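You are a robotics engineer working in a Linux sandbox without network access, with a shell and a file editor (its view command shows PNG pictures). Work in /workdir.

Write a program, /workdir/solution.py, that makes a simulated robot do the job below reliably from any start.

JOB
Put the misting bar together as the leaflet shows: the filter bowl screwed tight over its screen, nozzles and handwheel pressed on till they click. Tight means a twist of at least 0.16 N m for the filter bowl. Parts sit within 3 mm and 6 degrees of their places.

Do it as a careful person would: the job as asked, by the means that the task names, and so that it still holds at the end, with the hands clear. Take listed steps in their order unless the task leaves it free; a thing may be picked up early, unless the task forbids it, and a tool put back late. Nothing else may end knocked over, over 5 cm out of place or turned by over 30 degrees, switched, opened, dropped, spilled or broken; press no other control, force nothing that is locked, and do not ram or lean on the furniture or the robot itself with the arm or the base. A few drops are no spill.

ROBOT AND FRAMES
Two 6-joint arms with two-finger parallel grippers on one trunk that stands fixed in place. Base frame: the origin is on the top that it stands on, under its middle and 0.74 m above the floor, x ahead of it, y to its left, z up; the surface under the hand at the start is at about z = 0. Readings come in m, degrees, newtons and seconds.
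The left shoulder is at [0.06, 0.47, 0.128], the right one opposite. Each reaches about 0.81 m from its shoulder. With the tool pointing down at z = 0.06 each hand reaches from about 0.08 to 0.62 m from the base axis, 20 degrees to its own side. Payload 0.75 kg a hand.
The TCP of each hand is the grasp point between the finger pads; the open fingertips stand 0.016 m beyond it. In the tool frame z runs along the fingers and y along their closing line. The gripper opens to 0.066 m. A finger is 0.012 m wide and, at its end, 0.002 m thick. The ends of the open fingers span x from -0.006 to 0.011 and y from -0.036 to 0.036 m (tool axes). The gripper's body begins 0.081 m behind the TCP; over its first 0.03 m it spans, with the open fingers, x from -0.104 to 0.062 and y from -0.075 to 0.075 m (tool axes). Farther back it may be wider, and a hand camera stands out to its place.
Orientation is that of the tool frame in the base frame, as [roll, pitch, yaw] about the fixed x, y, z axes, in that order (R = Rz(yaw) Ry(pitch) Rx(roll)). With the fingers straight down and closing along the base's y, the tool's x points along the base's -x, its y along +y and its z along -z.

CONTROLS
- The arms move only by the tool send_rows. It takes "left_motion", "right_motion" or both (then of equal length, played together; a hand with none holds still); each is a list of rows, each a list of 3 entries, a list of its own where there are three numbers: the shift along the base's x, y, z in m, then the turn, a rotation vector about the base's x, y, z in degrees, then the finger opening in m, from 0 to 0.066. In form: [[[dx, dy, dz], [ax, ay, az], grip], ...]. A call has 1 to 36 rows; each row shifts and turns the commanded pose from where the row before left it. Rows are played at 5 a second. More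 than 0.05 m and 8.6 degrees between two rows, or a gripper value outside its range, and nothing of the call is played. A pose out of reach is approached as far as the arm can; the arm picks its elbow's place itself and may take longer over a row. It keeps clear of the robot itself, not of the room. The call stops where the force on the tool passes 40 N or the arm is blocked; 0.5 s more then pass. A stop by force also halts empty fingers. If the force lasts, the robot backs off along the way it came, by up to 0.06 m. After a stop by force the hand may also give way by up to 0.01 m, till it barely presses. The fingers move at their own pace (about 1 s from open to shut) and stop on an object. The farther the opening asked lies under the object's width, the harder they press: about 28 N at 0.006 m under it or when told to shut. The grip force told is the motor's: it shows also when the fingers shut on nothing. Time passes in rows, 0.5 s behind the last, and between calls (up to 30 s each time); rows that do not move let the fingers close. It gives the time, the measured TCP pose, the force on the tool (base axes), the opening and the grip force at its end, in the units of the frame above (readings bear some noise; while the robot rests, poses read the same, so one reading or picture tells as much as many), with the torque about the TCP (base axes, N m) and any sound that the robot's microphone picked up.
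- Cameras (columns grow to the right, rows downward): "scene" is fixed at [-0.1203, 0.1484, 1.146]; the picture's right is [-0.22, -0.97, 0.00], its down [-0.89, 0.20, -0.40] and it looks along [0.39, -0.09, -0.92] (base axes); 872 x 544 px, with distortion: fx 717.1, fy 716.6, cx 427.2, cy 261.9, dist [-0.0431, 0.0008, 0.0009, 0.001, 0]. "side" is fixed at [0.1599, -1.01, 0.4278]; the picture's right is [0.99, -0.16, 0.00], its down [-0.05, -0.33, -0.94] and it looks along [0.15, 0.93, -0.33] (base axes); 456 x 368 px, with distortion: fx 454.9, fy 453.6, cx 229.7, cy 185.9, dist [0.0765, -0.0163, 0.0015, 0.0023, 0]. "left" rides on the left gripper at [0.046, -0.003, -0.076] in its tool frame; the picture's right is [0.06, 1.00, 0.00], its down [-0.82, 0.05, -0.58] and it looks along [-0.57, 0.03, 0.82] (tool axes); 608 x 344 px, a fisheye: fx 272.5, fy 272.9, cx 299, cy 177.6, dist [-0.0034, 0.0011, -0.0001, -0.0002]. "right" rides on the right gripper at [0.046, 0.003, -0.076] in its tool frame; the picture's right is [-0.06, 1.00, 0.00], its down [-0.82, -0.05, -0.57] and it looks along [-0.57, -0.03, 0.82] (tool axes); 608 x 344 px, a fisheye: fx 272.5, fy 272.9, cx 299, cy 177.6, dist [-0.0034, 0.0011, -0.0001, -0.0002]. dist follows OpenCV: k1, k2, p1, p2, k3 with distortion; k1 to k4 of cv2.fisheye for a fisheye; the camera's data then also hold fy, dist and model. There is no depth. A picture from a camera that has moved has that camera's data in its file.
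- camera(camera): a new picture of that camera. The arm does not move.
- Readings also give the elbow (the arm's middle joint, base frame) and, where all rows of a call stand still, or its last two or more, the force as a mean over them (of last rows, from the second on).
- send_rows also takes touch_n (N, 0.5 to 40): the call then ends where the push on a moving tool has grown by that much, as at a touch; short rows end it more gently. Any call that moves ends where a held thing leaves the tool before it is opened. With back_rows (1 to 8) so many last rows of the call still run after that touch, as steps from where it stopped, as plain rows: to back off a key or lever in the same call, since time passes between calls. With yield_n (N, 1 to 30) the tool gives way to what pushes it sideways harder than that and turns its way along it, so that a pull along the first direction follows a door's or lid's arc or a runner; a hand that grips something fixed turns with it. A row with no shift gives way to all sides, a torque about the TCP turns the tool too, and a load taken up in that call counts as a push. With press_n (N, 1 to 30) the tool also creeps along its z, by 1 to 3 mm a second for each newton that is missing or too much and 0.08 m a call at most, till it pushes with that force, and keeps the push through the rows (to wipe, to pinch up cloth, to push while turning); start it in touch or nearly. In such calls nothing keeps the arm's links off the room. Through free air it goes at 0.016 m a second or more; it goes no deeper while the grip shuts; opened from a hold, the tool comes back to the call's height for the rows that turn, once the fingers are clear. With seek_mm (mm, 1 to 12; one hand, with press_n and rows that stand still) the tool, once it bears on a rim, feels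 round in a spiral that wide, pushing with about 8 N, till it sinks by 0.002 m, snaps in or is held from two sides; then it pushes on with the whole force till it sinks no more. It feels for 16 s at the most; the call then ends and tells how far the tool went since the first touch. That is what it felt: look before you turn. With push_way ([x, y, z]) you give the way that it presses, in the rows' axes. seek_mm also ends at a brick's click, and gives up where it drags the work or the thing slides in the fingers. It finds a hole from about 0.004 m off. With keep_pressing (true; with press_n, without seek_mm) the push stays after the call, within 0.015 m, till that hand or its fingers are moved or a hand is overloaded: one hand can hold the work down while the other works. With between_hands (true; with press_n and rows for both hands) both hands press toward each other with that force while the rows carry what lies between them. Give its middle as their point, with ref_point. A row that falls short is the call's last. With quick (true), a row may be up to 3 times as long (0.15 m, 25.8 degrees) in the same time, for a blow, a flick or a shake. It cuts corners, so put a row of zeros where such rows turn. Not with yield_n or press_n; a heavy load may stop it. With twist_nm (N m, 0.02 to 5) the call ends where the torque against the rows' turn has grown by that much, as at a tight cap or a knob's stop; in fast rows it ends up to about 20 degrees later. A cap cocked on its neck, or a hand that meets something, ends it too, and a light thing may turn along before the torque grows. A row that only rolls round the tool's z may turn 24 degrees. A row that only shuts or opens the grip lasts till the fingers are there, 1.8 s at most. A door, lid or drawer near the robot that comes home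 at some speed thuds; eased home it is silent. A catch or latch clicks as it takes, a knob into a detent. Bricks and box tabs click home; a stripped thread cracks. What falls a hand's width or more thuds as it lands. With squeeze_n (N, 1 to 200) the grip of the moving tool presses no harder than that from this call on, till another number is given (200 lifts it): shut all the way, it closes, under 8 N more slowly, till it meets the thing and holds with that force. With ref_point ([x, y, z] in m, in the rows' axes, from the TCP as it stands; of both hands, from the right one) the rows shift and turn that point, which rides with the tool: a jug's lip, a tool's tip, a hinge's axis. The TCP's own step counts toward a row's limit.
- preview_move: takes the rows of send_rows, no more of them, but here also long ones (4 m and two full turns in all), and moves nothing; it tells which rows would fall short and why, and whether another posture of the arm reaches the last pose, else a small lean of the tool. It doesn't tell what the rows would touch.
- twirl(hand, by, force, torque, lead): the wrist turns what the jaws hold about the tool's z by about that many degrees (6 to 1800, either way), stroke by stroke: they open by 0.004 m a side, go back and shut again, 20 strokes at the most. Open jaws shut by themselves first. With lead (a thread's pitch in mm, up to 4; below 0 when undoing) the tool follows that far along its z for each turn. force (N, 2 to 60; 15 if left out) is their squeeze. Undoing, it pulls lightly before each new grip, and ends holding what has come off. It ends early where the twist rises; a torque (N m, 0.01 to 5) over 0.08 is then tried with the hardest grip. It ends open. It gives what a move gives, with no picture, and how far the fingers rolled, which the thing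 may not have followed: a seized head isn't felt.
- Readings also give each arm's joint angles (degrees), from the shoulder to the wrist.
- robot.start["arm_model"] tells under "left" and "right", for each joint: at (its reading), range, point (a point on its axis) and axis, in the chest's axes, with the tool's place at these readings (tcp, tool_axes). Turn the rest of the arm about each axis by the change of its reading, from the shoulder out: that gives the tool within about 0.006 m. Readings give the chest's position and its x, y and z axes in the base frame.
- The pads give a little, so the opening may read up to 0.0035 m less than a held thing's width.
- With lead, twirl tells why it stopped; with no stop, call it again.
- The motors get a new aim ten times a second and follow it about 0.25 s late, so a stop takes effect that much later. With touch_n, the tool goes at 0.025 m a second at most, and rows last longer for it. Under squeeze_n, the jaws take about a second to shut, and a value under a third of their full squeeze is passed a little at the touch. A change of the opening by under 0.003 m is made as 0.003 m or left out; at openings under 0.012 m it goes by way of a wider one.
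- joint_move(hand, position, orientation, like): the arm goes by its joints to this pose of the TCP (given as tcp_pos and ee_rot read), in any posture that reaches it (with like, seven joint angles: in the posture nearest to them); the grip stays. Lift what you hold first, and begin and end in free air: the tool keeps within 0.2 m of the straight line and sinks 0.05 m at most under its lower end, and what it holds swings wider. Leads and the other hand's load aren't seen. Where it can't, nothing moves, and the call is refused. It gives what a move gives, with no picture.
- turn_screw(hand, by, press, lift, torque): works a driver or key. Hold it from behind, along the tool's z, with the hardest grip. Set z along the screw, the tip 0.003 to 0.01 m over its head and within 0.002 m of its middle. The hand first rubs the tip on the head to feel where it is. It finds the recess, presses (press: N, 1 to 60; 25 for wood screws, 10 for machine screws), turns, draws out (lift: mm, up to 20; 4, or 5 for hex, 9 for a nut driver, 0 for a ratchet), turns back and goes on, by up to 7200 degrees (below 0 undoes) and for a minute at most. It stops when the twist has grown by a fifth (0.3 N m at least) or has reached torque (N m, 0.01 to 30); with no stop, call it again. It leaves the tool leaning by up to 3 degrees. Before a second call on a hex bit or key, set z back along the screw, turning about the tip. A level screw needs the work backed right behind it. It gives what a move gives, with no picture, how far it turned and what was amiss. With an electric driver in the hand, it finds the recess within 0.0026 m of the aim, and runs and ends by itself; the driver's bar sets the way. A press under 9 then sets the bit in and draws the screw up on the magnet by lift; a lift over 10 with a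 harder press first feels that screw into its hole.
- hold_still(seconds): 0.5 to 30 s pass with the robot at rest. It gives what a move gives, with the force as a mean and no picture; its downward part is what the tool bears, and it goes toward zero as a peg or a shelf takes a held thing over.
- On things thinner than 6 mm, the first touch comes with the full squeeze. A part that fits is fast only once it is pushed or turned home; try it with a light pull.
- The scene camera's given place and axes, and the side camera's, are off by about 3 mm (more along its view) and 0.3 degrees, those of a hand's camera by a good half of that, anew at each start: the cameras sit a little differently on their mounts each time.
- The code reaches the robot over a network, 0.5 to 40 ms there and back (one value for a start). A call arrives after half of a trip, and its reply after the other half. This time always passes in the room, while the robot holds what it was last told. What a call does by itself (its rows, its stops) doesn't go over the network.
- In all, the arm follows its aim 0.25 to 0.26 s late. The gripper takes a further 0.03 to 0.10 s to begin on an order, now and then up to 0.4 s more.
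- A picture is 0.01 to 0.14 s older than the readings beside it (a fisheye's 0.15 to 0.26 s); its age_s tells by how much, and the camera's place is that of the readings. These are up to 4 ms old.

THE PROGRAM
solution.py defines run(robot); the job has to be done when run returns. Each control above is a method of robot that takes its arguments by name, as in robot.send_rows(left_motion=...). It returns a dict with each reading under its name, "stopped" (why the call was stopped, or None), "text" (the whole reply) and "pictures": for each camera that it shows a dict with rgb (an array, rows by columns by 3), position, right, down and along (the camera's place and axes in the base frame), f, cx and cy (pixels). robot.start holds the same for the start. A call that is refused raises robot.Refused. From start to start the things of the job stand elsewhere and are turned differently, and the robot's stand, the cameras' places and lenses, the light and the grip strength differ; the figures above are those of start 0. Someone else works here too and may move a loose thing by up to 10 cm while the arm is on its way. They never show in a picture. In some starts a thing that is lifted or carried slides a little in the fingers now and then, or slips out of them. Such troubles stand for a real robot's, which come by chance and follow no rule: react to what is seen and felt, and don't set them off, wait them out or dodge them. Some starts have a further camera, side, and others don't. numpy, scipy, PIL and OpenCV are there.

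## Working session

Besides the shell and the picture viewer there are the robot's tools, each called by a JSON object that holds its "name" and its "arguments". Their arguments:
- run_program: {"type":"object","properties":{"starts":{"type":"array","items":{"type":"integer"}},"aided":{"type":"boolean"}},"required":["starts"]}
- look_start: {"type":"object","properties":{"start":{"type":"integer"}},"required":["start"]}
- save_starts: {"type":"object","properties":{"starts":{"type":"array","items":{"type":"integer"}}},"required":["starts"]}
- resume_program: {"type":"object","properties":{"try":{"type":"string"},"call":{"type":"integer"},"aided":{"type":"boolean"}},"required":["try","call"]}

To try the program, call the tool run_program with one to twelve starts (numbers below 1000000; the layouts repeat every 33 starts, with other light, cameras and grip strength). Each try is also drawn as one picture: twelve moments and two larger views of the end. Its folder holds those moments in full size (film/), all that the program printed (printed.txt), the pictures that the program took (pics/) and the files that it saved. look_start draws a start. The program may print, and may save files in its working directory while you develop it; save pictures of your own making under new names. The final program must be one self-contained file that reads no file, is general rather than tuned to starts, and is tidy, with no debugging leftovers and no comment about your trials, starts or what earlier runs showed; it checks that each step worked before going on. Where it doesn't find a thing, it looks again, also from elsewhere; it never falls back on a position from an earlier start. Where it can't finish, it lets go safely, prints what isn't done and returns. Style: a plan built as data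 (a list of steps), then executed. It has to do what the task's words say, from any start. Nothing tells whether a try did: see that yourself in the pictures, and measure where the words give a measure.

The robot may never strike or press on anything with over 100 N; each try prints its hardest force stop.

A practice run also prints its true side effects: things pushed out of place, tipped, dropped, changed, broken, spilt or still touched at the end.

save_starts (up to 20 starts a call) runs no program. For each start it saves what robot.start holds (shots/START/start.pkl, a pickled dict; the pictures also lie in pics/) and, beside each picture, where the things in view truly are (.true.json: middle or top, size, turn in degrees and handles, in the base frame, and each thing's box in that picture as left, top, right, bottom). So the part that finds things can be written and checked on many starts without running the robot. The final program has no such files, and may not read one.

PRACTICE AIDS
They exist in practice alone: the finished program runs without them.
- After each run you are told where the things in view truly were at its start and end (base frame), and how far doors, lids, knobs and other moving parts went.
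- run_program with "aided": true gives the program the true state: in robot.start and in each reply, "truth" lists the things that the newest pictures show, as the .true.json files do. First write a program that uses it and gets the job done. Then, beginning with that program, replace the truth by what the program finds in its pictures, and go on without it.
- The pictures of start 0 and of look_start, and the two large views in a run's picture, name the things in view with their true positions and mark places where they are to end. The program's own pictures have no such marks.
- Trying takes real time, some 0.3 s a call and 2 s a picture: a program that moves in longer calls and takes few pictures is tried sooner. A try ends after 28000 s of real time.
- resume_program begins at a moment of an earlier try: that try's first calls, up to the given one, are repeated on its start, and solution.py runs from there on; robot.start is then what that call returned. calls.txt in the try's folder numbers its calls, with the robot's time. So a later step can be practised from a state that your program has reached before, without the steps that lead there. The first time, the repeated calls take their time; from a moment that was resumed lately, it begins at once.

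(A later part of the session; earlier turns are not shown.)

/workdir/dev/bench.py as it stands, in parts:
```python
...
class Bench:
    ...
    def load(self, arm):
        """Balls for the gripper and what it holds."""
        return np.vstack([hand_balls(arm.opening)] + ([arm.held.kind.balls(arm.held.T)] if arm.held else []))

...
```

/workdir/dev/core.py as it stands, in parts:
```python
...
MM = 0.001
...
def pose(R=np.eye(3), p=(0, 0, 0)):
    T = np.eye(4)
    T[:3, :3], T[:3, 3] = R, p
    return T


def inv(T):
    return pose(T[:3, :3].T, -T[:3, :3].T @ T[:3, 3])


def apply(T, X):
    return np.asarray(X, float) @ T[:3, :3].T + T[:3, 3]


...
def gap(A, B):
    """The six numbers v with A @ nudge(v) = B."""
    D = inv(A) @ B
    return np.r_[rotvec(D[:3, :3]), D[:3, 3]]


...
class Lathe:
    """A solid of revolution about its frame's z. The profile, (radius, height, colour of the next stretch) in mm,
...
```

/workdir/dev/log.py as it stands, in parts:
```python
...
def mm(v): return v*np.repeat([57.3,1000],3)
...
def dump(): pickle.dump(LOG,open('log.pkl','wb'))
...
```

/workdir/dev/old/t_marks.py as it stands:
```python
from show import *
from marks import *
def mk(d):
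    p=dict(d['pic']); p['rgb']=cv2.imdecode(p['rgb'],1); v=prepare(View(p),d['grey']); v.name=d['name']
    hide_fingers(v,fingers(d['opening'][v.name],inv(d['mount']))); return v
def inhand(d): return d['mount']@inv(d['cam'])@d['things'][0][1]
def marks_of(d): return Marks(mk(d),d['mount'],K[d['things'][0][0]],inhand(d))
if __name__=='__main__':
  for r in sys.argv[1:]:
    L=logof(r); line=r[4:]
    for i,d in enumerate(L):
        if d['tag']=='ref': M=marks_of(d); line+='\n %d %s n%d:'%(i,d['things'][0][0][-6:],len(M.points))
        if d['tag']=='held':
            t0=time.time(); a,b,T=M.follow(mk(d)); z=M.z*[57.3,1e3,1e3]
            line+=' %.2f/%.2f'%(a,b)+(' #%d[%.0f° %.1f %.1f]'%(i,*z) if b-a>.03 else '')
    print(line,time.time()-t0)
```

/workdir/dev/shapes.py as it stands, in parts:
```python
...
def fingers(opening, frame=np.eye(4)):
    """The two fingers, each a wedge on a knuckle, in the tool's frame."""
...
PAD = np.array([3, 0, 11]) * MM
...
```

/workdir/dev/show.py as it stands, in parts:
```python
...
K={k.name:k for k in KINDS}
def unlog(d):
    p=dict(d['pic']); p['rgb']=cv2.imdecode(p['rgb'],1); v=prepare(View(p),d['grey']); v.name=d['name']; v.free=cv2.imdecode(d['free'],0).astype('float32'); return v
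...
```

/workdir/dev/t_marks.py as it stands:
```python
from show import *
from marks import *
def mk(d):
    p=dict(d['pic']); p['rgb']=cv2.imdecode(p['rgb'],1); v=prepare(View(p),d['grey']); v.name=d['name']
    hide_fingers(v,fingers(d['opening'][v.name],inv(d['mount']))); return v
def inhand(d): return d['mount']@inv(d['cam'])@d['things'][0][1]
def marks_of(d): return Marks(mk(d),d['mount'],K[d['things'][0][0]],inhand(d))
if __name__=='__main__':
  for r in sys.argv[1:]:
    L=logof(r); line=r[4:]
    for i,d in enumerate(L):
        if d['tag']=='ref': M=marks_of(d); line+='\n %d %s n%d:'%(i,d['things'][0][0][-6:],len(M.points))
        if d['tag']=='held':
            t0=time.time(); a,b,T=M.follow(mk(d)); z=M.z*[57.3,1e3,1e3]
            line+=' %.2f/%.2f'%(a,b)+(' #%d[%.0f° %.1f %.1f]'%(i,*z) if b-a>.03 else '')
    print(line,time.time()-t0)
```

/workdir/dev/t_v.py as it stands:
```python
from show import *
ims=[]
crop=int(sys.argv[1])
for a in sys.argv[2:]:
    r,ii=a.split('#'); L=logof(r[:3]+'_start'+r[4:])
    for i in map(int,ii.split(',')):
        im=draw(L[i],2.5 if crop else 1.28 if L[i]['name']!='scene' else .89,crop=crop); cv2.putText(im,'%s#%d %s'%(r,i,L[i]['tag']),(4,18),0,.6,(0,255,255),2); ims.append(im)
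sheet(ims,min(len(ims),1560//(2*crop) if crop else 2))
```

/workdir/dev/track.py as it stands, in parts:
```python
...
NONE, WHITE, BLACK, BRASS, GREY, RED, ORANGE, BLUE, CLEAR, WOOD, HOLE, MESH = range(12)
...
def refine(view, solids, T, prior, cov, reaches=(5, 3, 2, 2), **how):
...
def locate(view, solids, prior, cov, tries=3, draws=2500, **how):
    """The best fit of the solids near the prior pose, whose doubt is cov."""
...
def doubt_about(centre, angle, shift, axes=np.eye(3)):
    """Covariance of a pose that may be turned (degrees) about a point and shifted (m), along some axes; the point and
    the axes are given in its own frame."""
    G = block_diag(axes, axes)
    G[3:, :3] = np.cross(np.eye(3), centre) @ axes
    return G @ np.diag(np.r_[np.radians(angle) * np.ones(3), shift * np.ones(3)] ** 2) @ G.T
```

View /workdir/dev/b.png

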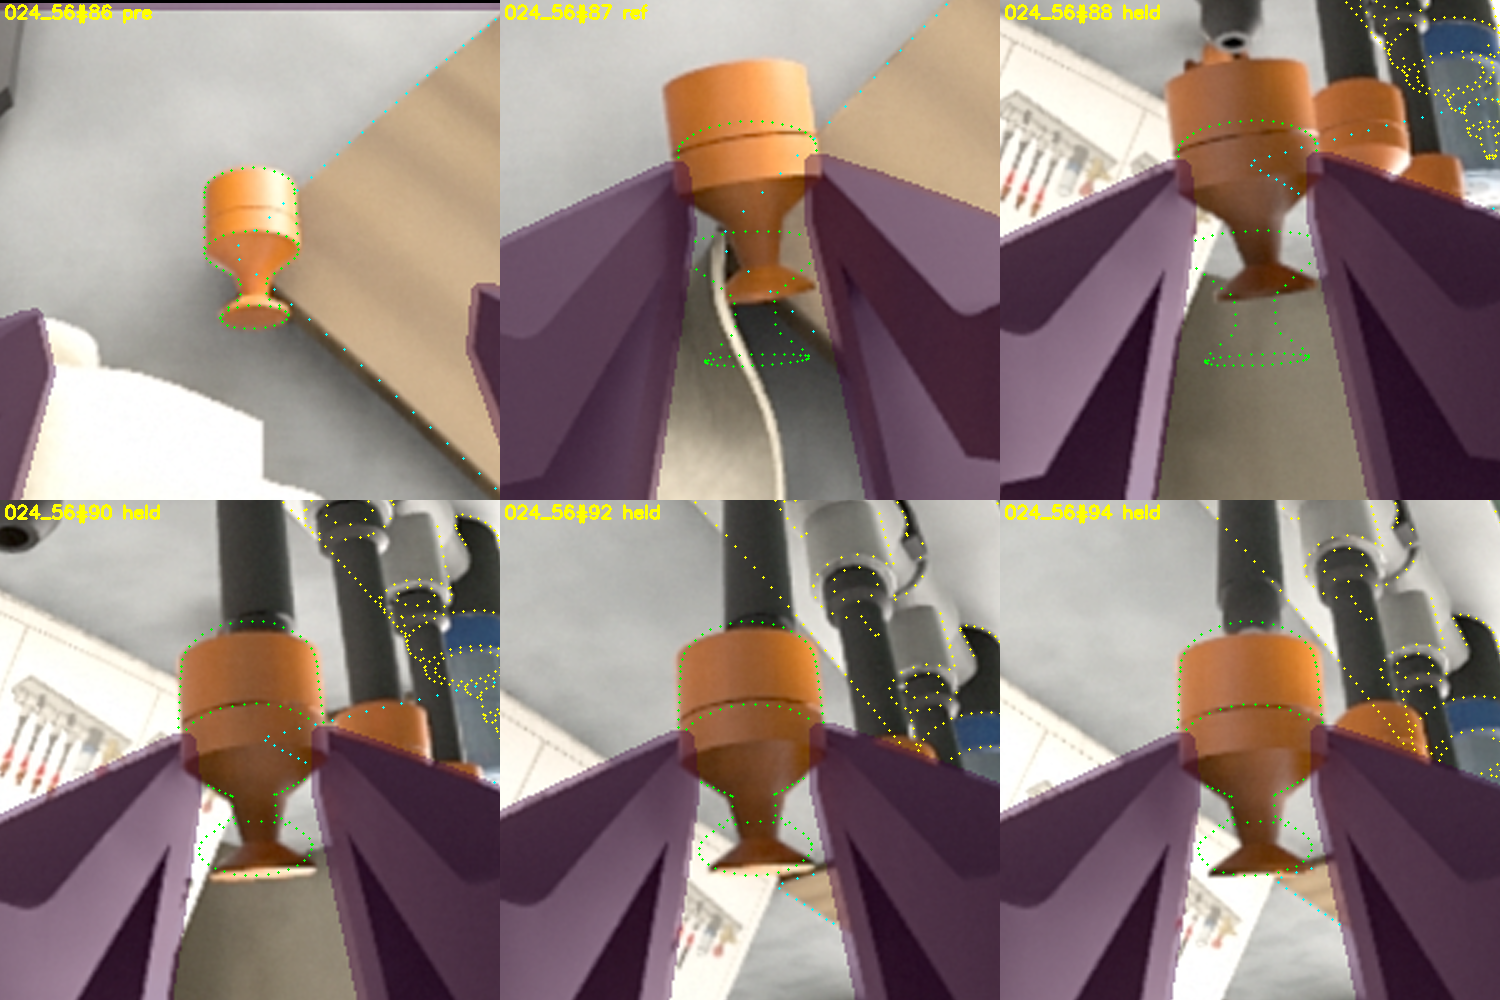

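View /workdir/dev/a.png

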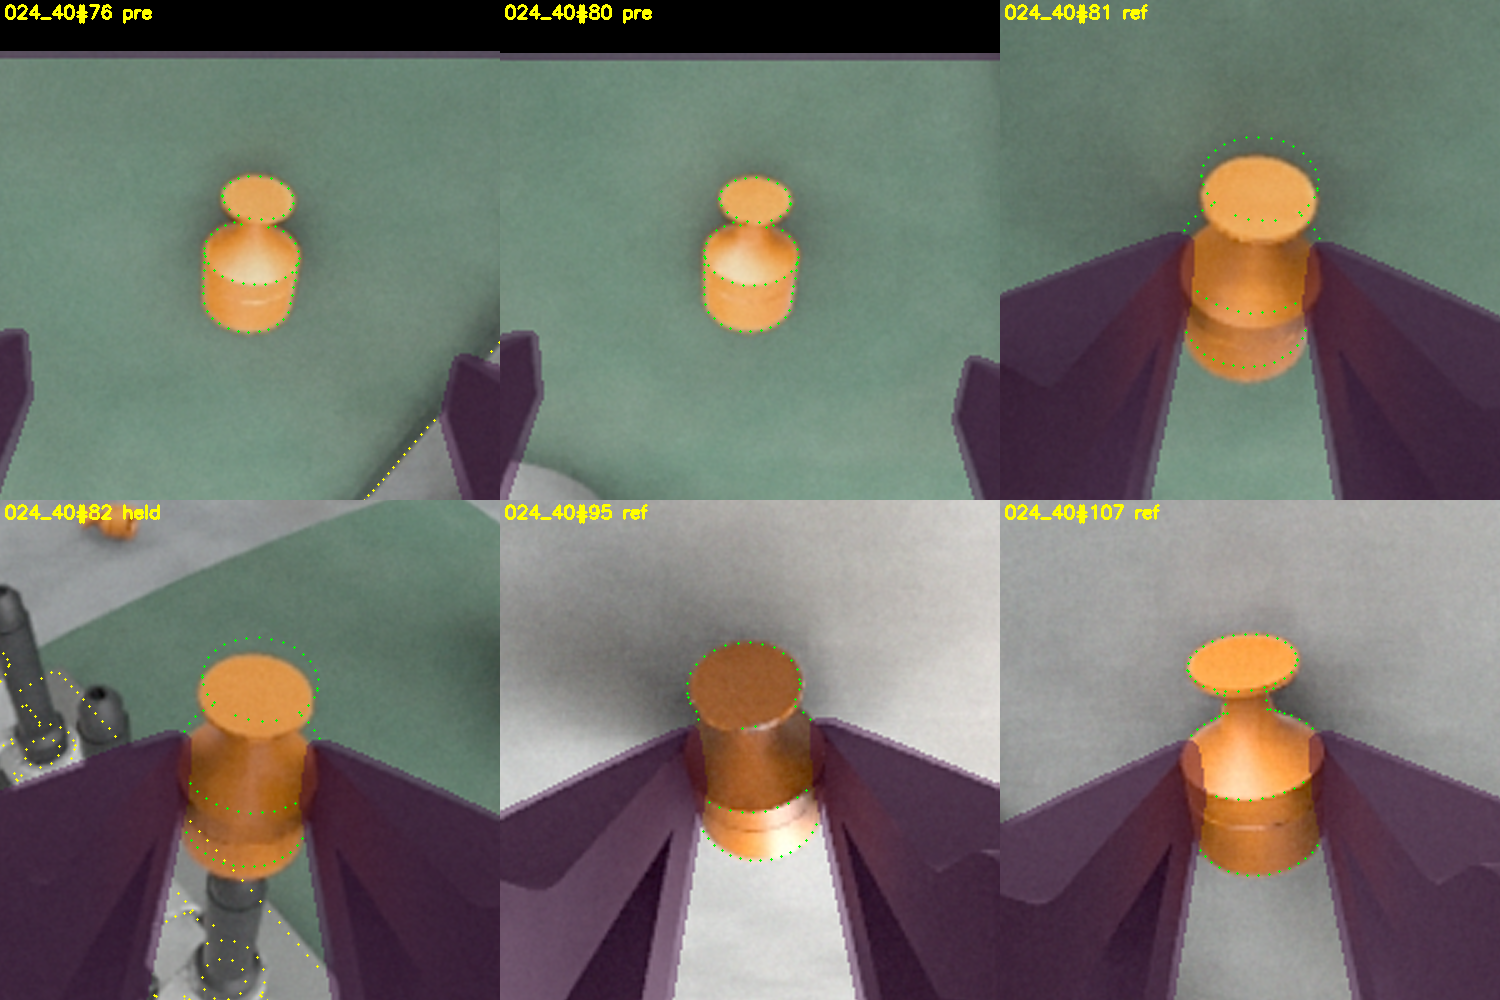

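```bash
cd /workdir/dev && export OMP_NUM_THREADS=1 OPENBLAS_NUM_THREADS=1 && cat t_ref3.py | head -30; cat > t_ref4.py <<'E'
from show import *
out=[]
for f in sorted(glob.glob('/workdir/runs/%s_*'%sys.argv[1])):
    L=pickle.load(open(f+'/log.pkl','rb')); name=f.split('/')[-1]
    for i,d in enumerate(L):
        if d['tag']!='ref': continue
        v=unlog(d); kind=K[d['things'][0][0]]; T=d['things'][0][1]; seen=inv(d['cam'])@T; PT=d['mount']@seen; back=inv(PT)
        how=dict(up=T[2,:3],others=fingers(d['opening'][d['name']],back))
        cov = doubt_about(apply(back, PAD), [0.5, 1.5, 1], np.array([0.7, 0.3, 0.7]) * MM, back[:3, :3])
        a=refine(v,kind.solids,seen,seen,cov,(3,2,2,2),**how)
        if a.score<0.5:
            cov = doubt_about(apply(back, PAD), [1, 5, 3], np.array([3, 0.5, 3]) * MM, back[:3, :3])
            b=locate(v,kind.solids,seen,cov,**how)
            print(name,i,kind.name,'%.2f -> %.2f'%(a.score,b.score),mm(gap(pose(p=PAD), d['mount'] @ b.T @ back @ pose(p=PAD))),flush=True)
            out.append((name,i,d['cam']@b.T))
pickle.dump(out,open('r4_%s.pkl'%sys.argv[1],'wb'))
E
(python3 t_ref4.py 022 > r22.txt &); python3 t_ref4.py 024; python3 t_ref4.py 023; sleep 5; cat r22.txt
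```

```text
from t_marks import *
import re
def fit(d,T,T0,ang,sh,reaches):
    v=d['v']; back=inv(T); k=K[d['things'][0][0]]; tool=d['cam']@inv(d['mount'])
    cov=doubt_about(apply(back,PAD),ang,np.array(sh)*MM,back[:3,:3])
    f=refine(v,k.solids,inv(d['mount'])@T,inv(d['mount'])@T,cov,reaches=reaches,up=(tool@T)[2,:3],others=fingers(d['opening'][v.name],back))
    T2=d['mount']@f.T; g=mm(gap(pose(p=PAD),T2@inv(T0)@pose(p=PAD))); return f.score,g[1],(T2[:3,3]-T0[:3,3])@np.cross([0,1,0],T0[:3,2])*1000,T2
N=([.5,1.5,1],[.7,.3,.7],(3,2,2)); W=([.5,3,1],[1.2,.3,1.5],(6,4,3,2,2))
for r in sorted(glob.glob('/workdir/runs/%s*'%sys.argv[1])):
    L=pickle.load(open(r+'/log.pkl','rb')); txt=open(r+'/out.txt').read()
    for i,d in enumerate(L):
        if d['tag']!='ref' or sys.argv[2] not in d['things'][0][0] or L[i+1]['tag']!='held': continue
        line=[l for l in txt.split('\n') if l.endswith('#%d'%i)][0]; sc=float(line.split()[2]); g=np.array(re.search(r'\[(.*)\]',line).group(1).split(),float)
        hl=[l for l in txt.split('\n') if l.endswith('#%d'%(i+1))][0]
        if 'SLID' in hl or 'LOST' in hl: continue
        T=inhand(d); used=T
        if sc>.45: T=inv(pose(p=PAD)@nudge(g/np.repeat([57.3,1000],3))@pose(p=-PAD))@T
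        G=inv(T); e=L[i+1]; d['v']=mk(d); e['v']=mk(e)
        c=[fit(d,T,T,*N),fit(d,T,T,*W),fit(e,T,T,*N),fit(e,T,T,*W)]
        seg=txt[txt.index('#%d\n'%i):]; seg=re.split('STEP|seat |lift |set down',seg)[0]
        P=np.array(re.findall(r'push (\S+) h (\S+) side \[\s*(\S+)\s+(\S+)\s*\] \[\s*(\S+)\s+(\S+)\s+(\S+)\s*\]',seg),float)
        tool=e['cam']@inv(e['mount']); lat=np.cross([0,1,0],T[:3,2]); w=(tool[:3,:3]@lat)[:2]
        true=(used[:3,3]-T[:3,3])@lat*1000-(P[-1,2:4]@w if len(P) else np.nan)
        if np.ptp([x[2] for x in c]+[0])>float(sys.argv[3]):
            both=[[fit(p,x[3],T,*N) for p in (d,e)] for x in c]
            print(r[-7:],i,'sl%4.0f true %4.1f'%(np.degrees(np.arctan2(-G[2,0],-G[2,2])),true),' | '.join('%.2f+%.2f %4.1f° %4.1f'%(b[0][0],b[1][0],x[1],x[2]) for x,b in zip(c,both)))
024_start34 45 riser 0.30 -> 0.49 [-0.53 -5.41 -0.22  2.28  0.25 -5.58]
024_start34 52 riser 0.37 -> 0.53 [-0.   -3.97  0.02  1.33  0.05 -4.51]
024_start34 59 riser 0.38 -> 0.53 [ 0.01 -4.63 -0.02  1.59 -0.09 -4.18]
024_start34 66 riser 0.31 -> 0.50 [-0.17 -5.1  -0.13  0.54 -0.32  1.13]
024_start40 45 riser 0.43 -> 0.51 [-0.13 -3.55  0.03  0.39  0.02 -2.19]
024_start40 52 riser 0.46 -> 0.64 [ 0.84 -4.58  0.    1.69 -0.08 -4.12]
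024_start40 59 riser 0.48 -> 0.62 [ 0.17 -4.12  0.28  2.42  0.43 -4.8 ]
024_start40 66 riser 0.42 -> 0.58 [ 0.1  -4.81 -0.12  2.4   0.72 -5.78]
024_start40 81 nozzle 0.07 -> 0.92 [-0.08 -0.57 -0.49 -2.81  0.22  0.49]
024_start43 47 riser 0.49 -> 0.49 [-0.09 -0.16 -0.21  0.36  0.17 -0.19]
024_start43 54 riser 0.38 -> 0.56 [-0.31 -4.39  0.03  2.41  0.2  -5.35]
024_start44 80 filter bowl 0.49 -> 0.52 [ 0.32 -5.13  0.03  3.11  0.03 -1.25]
024_start44 93 riser 0.24 -> 0.60 [ 0.51 -5.32 -0.07  2.54  0.26 -3.58]
024_start44 100 riser 0.37 -> 0.56 [ 0.3  -5.19 -0.03  2.56 -0.07 -3.83]
024_start44 107 riser 0.34 -> 0.45 [ 0.46 -5.13 -0.01  2.29 -0.04 -4.19]
024_start44 114 riser 0.34 -> 0.55 [ 0.2  -5.07 -0.    2.37  0.78 -5.03]
024_start45 23 filter screen 0.47 -> 0.48 [ 0.    0.14  0.03 -0.1  -0.15  0.29]
024_start45 46 riser 0.35 -> 0.55 [-1.16 -4.46 -0.02  2.22 -0.13 -4.48]
024_start45 53 riser 0.32 -> 0.49 [ 0.14 -5.09  0.22  3.04 -0.44 -4.56]
024_start45 60 riser 0.29 -> 0.60 [-0.56 -5.01 -0.02  2.78  0.06 -4.93]
024_start45 67 riser 0.36 -> 0.39 [ 0.05 -0.31  0.12  0.47 -0.38  0.94]
024_start45 81 nozzle 0.47 -> 0.69 [ 0.04  9.15  0.63  2.76 -0.48  0.98]
024_start46 42 riser 0.37 -> 0.56 [ 0.57 -5.32  0.2   2.57 -0.2  -4.26]
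024_start46 57 riser 0.41 -> 0.52 [ 0.65 -4.72  0.04  2.2   0.12 -4.57]
024_start46 64 riser 0.36 -> 0.45 [-0.16 -4.13 -0.06  0.18 -0.48 -1.11]
024_start48 16 handwheel 0.42 -> 0.50 [ 0.09 -1.67  0.07 -0.23  0.31  0.57]
024_start48 48 riser 0.38 -> 0.60 [-0.8  -5.03  0.01  2.3   0.11 -4.28]
024_start48 55 riser 0.41 -> 0.61 [ 0.05 -3.92  0.04  1.69  0.3  -3.44]
024_start48 62 riser 0.35 -> 0.58 [-0.72 -5.24 -0.02  2.74  0.01 -4.6 ]
024_start48 69 riser 0.40 -> 0.61 [-0.3  -4.97 -0.01  3.07  0.47 -5.87]
024_start49 46 riser 0.39 -> 0.62 [-0.45 -5.07 -0.01  2.84 -0.12 -4.2 ]
024_start49 53 riser 0.43 -> 0.58 [ 0.03 -4.86 -0.09  2.7   0.4  -4.23]
024_start49 60 riser 0.35 -> 0.60 [-0.73 -5.2   0.01  2.77 -0.14 -4.64]
024_start49 67 riser 0.39 -> 0.53 [-0.67 -4.82  0.04  2.38  0.46 -4.1 ]
024_start50 45 riser 0.39 -> 0.61 [-0.3  -5.06  0.01  2.56  0.04 -6.69]
024_start50 52 riser 0.33 -> 0.53 [ 1.16 -4.32  0.02  2.11 -0.17 -5.5 ]
024_start50 59 riser 0.24 -> 0.55 [-0.63 -2.86 -0.14 -0.03  0.22 -3.97]
024_start50 66 riser 0.23 -> 0.38 [ 1.16 -5.99  0.06  1.41 -0.11  0.08]
024_start50 80 nozzle 0.21 -> 0.23 [ 0.07  1.95  0.29  0.51  0.53 -0.66]
024_start51 47 riser 0.38 -> 0.61 [ 0.34 -4.87 -0.05  3.43  0.43 -6.24]
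024_start51 56 riser 0.40 -> 0.63 [-1.2  -4.96 -0.33  2.93  0.35 -5.87]
024_start51 65 riser 0.38 -> 0.44 [ 0.07 -4.11  0.01  4.64  0.13 -6.07]
024_start51 74 riser 0.38 -> 0.63 [-0.05 -4.1  -0.01  1.76  0.18 -5.22]
024_start51 95 nozzle 0.27 -> 0.52 [ 0.14  8.95  1.28  2.55 -0.03  0.38]
024_start54 55 riser 0.35 -> 0.53 [ 0.45 -5.16  0.11  3.07 -0.22 -6.43]
024_start54 62 riser 0.25 -> 0.52 [ 1.15 -5.02  0.5   2.2  -0.55 -5.84]
024_start54 69 riser 0.47 -> 0.51 [-0.4  -3.93  0.02  2.36 -0.15 -5.18]
024_start56 45 riser 0.45 -> 0.66 [-0.27 -4.92 -0.26  2.57 -0.32 -4.5 ]
024_start56 52 riser 0.42 -> 0.60 [-0.41 -5.18 -0.14  2.84 -0.34 -5.09]
024_start56 59 riser 0.40 -> 0.63 [-0.47 -4.83 -0.07  2.07 -0.16 -4.61]
024_start56 66 riser 0.28 -> 0.54 [-1.04 -5.06  0.    2.73  0.05 -5.37]
024_start56 87 nozzle 0.07 -> 0.64 [ 0.65 16.33 -5.82  9.25 -0.32  2.36]
022_start3 42 riser 0.45 -> 0.62 [-0.26 -2.43 -0.15  3.3   0.08 -4.57]
022_start3 49 riser 0.38 -> 0.54 [-0.62 -4.39 -0.    1.7   0.06 -4.32]
022_start3 56 riser 0.38 -> 0.60 [-0.61 -4.4   0.02  2.07  0.06 -4.75]
022_start3 63 riser 0.44 -> 0.64 [ 0.03 -2.72  0.11  3.09  0.27 -5.36]
022_start3 97 nozzle 0.35 -> 0.39 [ 0.17 -0.35  0.97 -0.17  0.46  1.62]
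022_start34 64 riser 0.45 -> 0.53 [ 0.36 -0.89  0.5   1.15  0.32 -2.29]
022_start34 71 riser 0.48 -> 0.58 [-1.01 -4.92 -0.05  2.18 -0.01 -5.61]
022_start37 58 riser 0.29 -> 0.48 [ 0.76 -4.46  0.47  2.15 -0.71 -6.28]
022_start37 65 riser 0.34 -> 0.56 [-0.28 -5.08  0.04  2.83 -0.37 -7.36]
022_start37 72 riser 0.28 -> 0.43 [ 0.49 -5.14 -0.08  0.37  0.37  0.29]
022_start37 79 riser 0.25 -> 0.51 [-0.54 -4.53 -0.17  1.31  0.19 -5.34]
022_start38 47 riser 0.33 -> 0.43 [ 0.71 -4.54 -0.    2.35 -0.23 -5.24]
022_start38 56 riser 0.29 -> 0.41 [ 0.46 -4.11  0.03  2.54  0.14 -5.59]
022_start38 63 riser 0.37 -> 0.50 [-0.4  -4.31  0.06  2.12  0.27 -5.64]
022_start41 43 riser 0.33 -> 0.57 [ 0.14 -4.56  0.01  2.41  0.17 -6.15]
022_start41 68 riser 0.42 -> 0.52 [-0.52 -4.03 -0.02  2.37  0.01 -5.59]
022_start41 77 riser 0.27 -> 0.56 [ 0.61 -5.66  0.07  2.86  0.1  -8.54]
022_start45 23 filter screen 0.48 -> 0.49 [-0.12  0.01 -0.17  0.09  0.34  0.2 ]
022_start45 49 riser 0.33 -> 0.52 [-0.01 -0.83  0.29  1.65 -0.55 -1.44]
022_start45 56 riser 0.35 -> 0.65 [-0.7  -5.17  0.12  2.47 -0.29 -5.05]
022_start45 78 riser 0.46 -> 0.65 [-0.35 -3.79 -0.13  2.33 -0.27 -4.47]
022_start52 19 handwheel 0.40 -> 0.42 [ 0.12 -6.12 -0.01 -1.11 -0.47  1.92]
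022_start52 96 riser 0.49 -> 0.63 [ 0.32 -2.22  0.01  0.14 -0.29 -1.72]
022_start52 103 riser 0.45 -> 0.54 [ 0.17 -4.35  0.06  1.88  0.25 -4.74]
022_start52 110 riser 0.33 -> 0.48 [-0.28 -6.01 -0.03  1.46 -0.13 -1.64]
022_start59 16 handwheel 0.48 -> 0.55 [-0.18 -0.75 -0.46  0.02  0.19  0.61]
022_start59 42 riser 0.36 -> 0.54 [-0.77 -5.28  0.    2.78  0.31 -5.96]
022_start59 49 riser 0.37 -> 0.53 [ 1.06 -5.26 -0.    2.23 -0.33 -5.49]
022_start59 56 riser 0.38 -> 0.65 [-0.57 -5.54 -0.    3.02 -0.03 -6.14]
022_start59 63 riser 0.35 -> 0.58 [-0.25 -2.53 -0.12 -0.47  0.1  -2.16]
022_start65 47 riser 0.28 -> 0.47 [-0.64 -4.16  0.04  1.89  0.02 -3.81]Traceback (most recent call last):
  File "/workdir/dev/t_ref4.py", line 4, in <module>
    L=pickle.load(open(f+'/log.pkl','rb')); name=f.split('/')[-1]
                  ~~~~^^^^^^^^^^^^^^^^^^^
FileNotFoundError: [Errno 2] No such file or directory: '/workdir/runs/023_start41/log.pkl'
```

```bash
cd /workdir/dev && python3 t_v.py 250 024_49#46,47 024_50#45,80 024_45#81 024_51#95; cat tools.py | sed -n 1,61p
```

```text
from bench import *
import pickle
def rpy(e): return Rotation.from_euler('xyz',e,degrees=True).as_matrix()
def toolT(r,h): return pose(rpy(r[h+'_ee_rot']),r[h+'_tcp_pos'])
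def overlay(view,T,S,s=3,others=(),im=None,col=(0,0,255),pitch=2.0,gamma=1):
    e=Outline(view,S,T,others=others,pitch=pitch)
    uv=view.project(apply(T,e.P))
    if im is None: im=cv2.resize((255*(view.rgb[:,:,::-1]/255.)**gamma).astype('uint8'),None,fx=s,fy=s,interpolation=cv2.INTER_CUBIC)
    for u,v in (uv+.5)*s-.5: cv2.circle(im,(int(round(u)),int(round(v))),1 if s>1.5 else 0,col,-1)
    return im
def geofit(G,free,build,items,reaches=(5,3,2,2),sig=3.0,verbose=True):
    """items: dicts view,T,prior,cov,(others),(arg),(group): pictures of one group share the pose."""
    G0=dict(G); n=len(free)
    for reach in reaches:
        groups={}
        for k,it in enumerate(items):
            S=build(G,it.get('arg')); T=it['T']; eye=inv(T)[:3,3]
            step=max(1.2*MM,4*np.linalg.norm(eye)/it['view'].f[0])
            e=Outline(it['view'],S,T,step=step,others=it['others'](T) if 'others' in it else (),up=it.get('up',UP))
            if len(e.P)<12: continue
            uv,J=e.pixels(T); off,plain=e.measure(uv,reach)
            A=np.einsum('ni,nij->nj',e.normal,J); B=np.zeros((len(off),n))
            P0=np.vstack([s.edges(eye,step)[0] for s in S])
            for j,name in enumerate(free):
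                for d in (.0011,-.0011):
                    P=np.vstack([s.edges(eye,step)[0] for s in build({**G,name:G[name]+d},it.get('arg'))])
                    if P.shape==P0.shape:
                        B[:,j]=np.einsum('nj,nj->n',A[:,3:],P[e.index]-e.P)/d; break
            groups.setdefault(it.get('group',k),[]).append((it,A,B,off,plain*np.minimum(e.size*2,1)))
        dg=np.zeros(n); V={g:np.zeros(6) for g in groups}
        for width in (.6*reach,.4*reach,.3*reach):
            H=np.eye(n)/sig**2; b=-np.array([G[f]-G0[f] for f in free])/sig**2; keep={}; R=[]
            for g,l in groups.items():
                A,B,off,tr=[np.concatenate([x[i] for x in l]) for i in (1,2,3,4)]; it=l[0][0]
                r=off-A@V[g]-B@dg; w=tr/(1+(r/width)**2)**2; K=np.linalg.inv(it['cov']); R.append((w@r**2,w.sum(),len(w)))
                Haa=A.T@(A*w[:,None])+K; Hab=A.T@(B*w[:,None]); ba=A.T@(w*off)-K@gap(it['prior'],it['T'])
                H+=B.T@(B*w[:,None])-Hab.T@np.linalg.solve(Haa,Hab); b+=B.T@(w*off)-Hab.T@np.linalg.solve(Haa,ba); keep[g]=(Haa,Hab,ba)
            dg=np.linalg.solve(H,b)
            for g,(Haa,Hab,ba) in keep.items(): V[g]=np.linalg.solve(Haa,ba-Hab@dg)
        for j,f in enumerate(free): G[f]+=dg[j]
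        for g,l in groups.items():
            for x in l: x[0]['T']=x[0]['T']@nudge(V[g])
        R=np.sum(R,0)
        if verbose: print('reach',reach,'rms %.2f inl %.2f'%(np.sqrt(R[0]/R[1]),R[1]/R[2]))
    sd=np.sqrt(np.diag(np.linalg.inv(H)))
    print(', '.join('%s=%.2f'%(f,G[f])+('(?%.1f)'%s if s>.3 else '') for f,s in zip(free,sd)))
    return G
def unlog(d,hide=True):
    v=prepare(View(d['pic'])); v.name=d['name']
    if hide and v.name in HANDS:
        for hull in fingers(d['opening'][v.name],inv(d['mount'])):
            a,b=(hull.corners[i] for i in np.triu_indices(len(hull.corners),1)); cover(v,np.vstack([a+(b-a)*t for t in np.linspace(0,1,5)]))
    return v
def zoom(v,T,S,centre,w=130,h=130,s=3,gamma=.8,**k):
    im=overlay(v,T,S,s=s,gamma=gamma,col=(0,255,0),pitch=3,**k); u,vv=((v.project(apply(T,centre)))*s).astype(int); im=np.pad(im,((900,900),(900,900),(0,0)))
    return im[vv+900-h*s//2:vv+900+h*s//2,u+900-w*s//2:u+900+w*s//2]
def sheet(ims,n,name='a.png'):
    ims=list(ims)
    while len(ims)%n: ims.append(ims[0]*0)
    cv2.imwrite(name,np.vstack([np.hstack(ims[k:k+n]) for k in range(0,len(ims),n)]))
np.set_printoptions(linewidth=200,suppress=True,precision=2)
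```

View /workdir/dev/a.png

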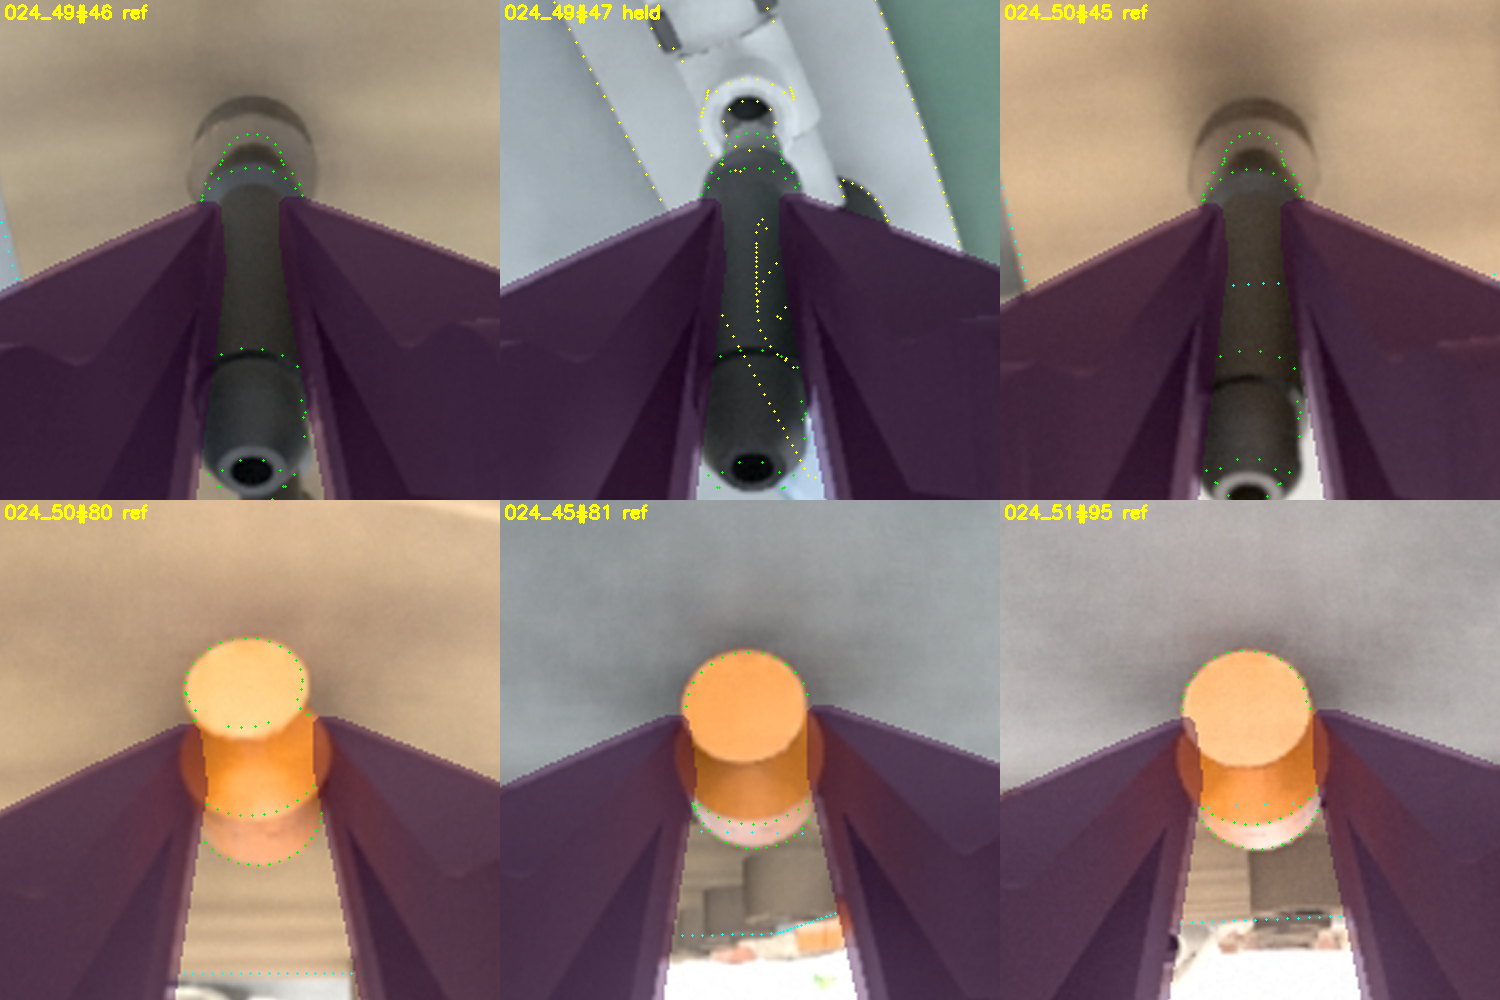

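```bash
cd /workdir/dev && export OMP_NUM_THREADS=1 OPENBLAS_NUM_THREADS=1 && cat > t_bowl.py <<'E'
from show import *
def model(r,z,c):
    top=[(r,z-c,CLEAR),(r-c,z,CLEAR)] if c else [(r,z,CLEAR)]
    return [Lathe([(0, 14, CLEAR), (18, 14, BLUE), (18, 0, BLUE), (21.7, 0, BLUE), (21.7, 13.4, BLUE), (20.4, 13.4, CLEAR)]+top+[(0,z,NONE)],creases=[2,3,4,6])]
M={'old':model(20.4,63,2.5),'20.4/63':model(20.4,63,0),'20/63':model(20,63,0),'20.4/62':model(20.4,62,0),'20/62':model(20,62,0),'20.8/63':model(20.8,63,0),'c1':model(20.4,63,1)}
R={}
for f in sorted(glob.glob('/workdir/runs/024_*')):
    L=pickle.load(open(f+'/log.pkl','rb')); name=f.split('/')[-1]
    for i,d in enumerate(L):
        if d['tag'] not in('ref','pre','seat') or 'bowl' not in d['things'][0][0] or d['name']=='scene': continue
        v=unlog(d); T=d['things'][0][1]; seen=inv(d['cam'])@T
        cov=doubt_about([0,0,.03],1,np.array([1.5,1.5,.7])*MM)
        s=[refine(v,m,seen,seen,cov,(6,4,3,2,2),up=T[2,:3]).score for m in M.values()]
        if max(s)>0.3: R.setdefault(d['tag'],[]).append(s)
print(list(M))
for k,v in R.items(): print(k,len(v),np.mean(v,0),np.min(v,0))
E
python3 t_bowl.py; grep -h -A8 '"name": "filter bowl"' ../shots/0/pics/000_scene.true.json | head -12; python3 -c "
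import json;print([t for t in json.load(open('/workdir/shots/0/pics/000_scene.true.json')) if 'bowl' in str(t)][:1])" 2>/dev/null
```

```text
['old', '20.4/63', '20/63', '20.4/62', '20/62', '20.8/63', 'c1']
pre 15 [0.57 0.61 0.6  0.61 0.58 0.59 0.59] [0.4  0.42 0.42 0.43 0.42 0.39 0.4 ]
ref 13 [0.65 0.63 0.64 0.64 0.64 0.61 0.65] [0.5  0.5  0.49 0.5  0.49 0.45 0.5 ]
seat 53 [0.52 0.52 0.52 0.53 0.53 0.48 0.53] [0.37 0.37 0.4  0.39 0.4  0.36 0.38]
{"time_s": 0.0, "things": [{"name": "misting pipe", "centre": [0.309, 0.015, 0.04], "size": [0.365, 0.09, 0.08], "yaw": -86.0, "tilt": 0, "foot_top_z": [0.0, 0.08], "box": [346, 236, 562, 338]}, {"name": "black riser", "centre": [0.435, -0.237, 0.053], "size": [0.017, 0.017, 0.09], "yaw": -90.0, "tilt": 0, "foot_top_z": [0.008, 0.098], "box": [570, 167, 585, 193]}, {"name": "black riser", "centre": [0.435, -0.289, 0.053], "size": [0.017, 0.017, 0.09], "yaw": -90.0, "tilt": 0, "foot_top_z": [0.008, 0.098], "box": [598, 161, 614, 188]}, {"name": "black riser", "centre": [0.435, -0.341, 0.053], "size": [0.017, 0.017, 0.09], "yaw": -90.0, "tilt": 0, "foot_top_z": [0.008, 0.098], "box": [625, 156, 643, 182]}, {"name": "black riser", "centre": [0.435, -0.393, 0.053], "size": [0.017, 0.017, 0.09], "yaw": -90.0, "tilt": 0, "foot_top_z": [0.008, 0.098], "box": [653, 150, 671, 177]}, {"name": "filter screen", "centre": [0.43, 0.265, 0.037], "size": [0.026, 0.026, 0.058], "yaw": -90.0, "tilt": 0, "foot_top_z": [0.008, 0.066], "box": [284, 231, 305, 259]}, {"name": "orange mist nozzle", "centre": [0.168, -0.244, 0.01], "size": [0.02, 0.02, 0.03], "yaw": 127.0, "tilt": 90, "foot_top_z": [0.0, 0.02], "box": [615, 321, 635, 340]}, {"name": "orange mist nozzle", "centre": [0.501, -0.48, 0.01], "size": [0.02, 0.02, 0.03], "yaw": 104.0, "tilt":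 92, "foot_top_z": [-0.005, 0.024], "box": [676, 129, 689, 148]}, {"name": "orange mist nozzle", "centre": [0.407, -0.138, 0.01], "size": [0.02, 0.02, 0.03], "yaw": 46.0, "tilt": 90, "foot_top_z": [0.0, 0.02], "box": [514, 211, 534, 227]}, {"name": "orange mist nozzle", "centre": [0.243, -0.244, 0.01], "size": [0.02, 0.02, 0.03], "yaw": 162.0, "tilt": 90, "foot_top_z": [0.0, 0.02], "box": [603, 280, 616, 299]}, {"name": "filter bowl", "centre": [0.43, 0.36, 0.04], "size": [0.044, 0.044, 0.063], "yaw": 180.0, "tilt": 0, "foot_top_z": [0.008, 0.071], "box": [222, 237, 256, 275]}, {"name": "red handwheel", "centre": [0.331, 0.402, 0.022], "size": [0.04, 0.04, 0.027], "yaw": 57.0, "tilt": 0, "foot_top_z": [0.008, 0.035], "box": [208, 304, 235, 329]}, {"name": "seed cloth", "centre": [0.326, -0.501, 0.024], "corners": [[0.276, -0.546, 0.008], [0.419, -0.518, 0.001], [0.378, -0.454, 0.013], [0.227, -0.481, 0.014]], "top_z": 0.073, "own_corners": [[0.227, -0.481, 0.014], [0.301, -0.509, 0.001], [0.419, -0.518, 0.001], [0.319, -0.46, 0.038]], "lies_open": 0.14, "box": [697, 175, 771, 269]}, {"name": "parts board", "centre": [0.39, -0.315, 0.012], "size": [0.22, 0.2, 0.024], "yaw": -90.0, "tilt": 0, "foot_top_z": [0.0, 0.024], "box": [547, 150, 698, 271]}, {"name": "parts board", "centre": [0.39, 0.33, 0.004], "size": [0.22, 0.2, 0.008], "yaw": -90.0, "tilt": 0, "foot_top_z": [0.0, 0.008], "box": [194, 218, 336, 350]}]}
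[]
```

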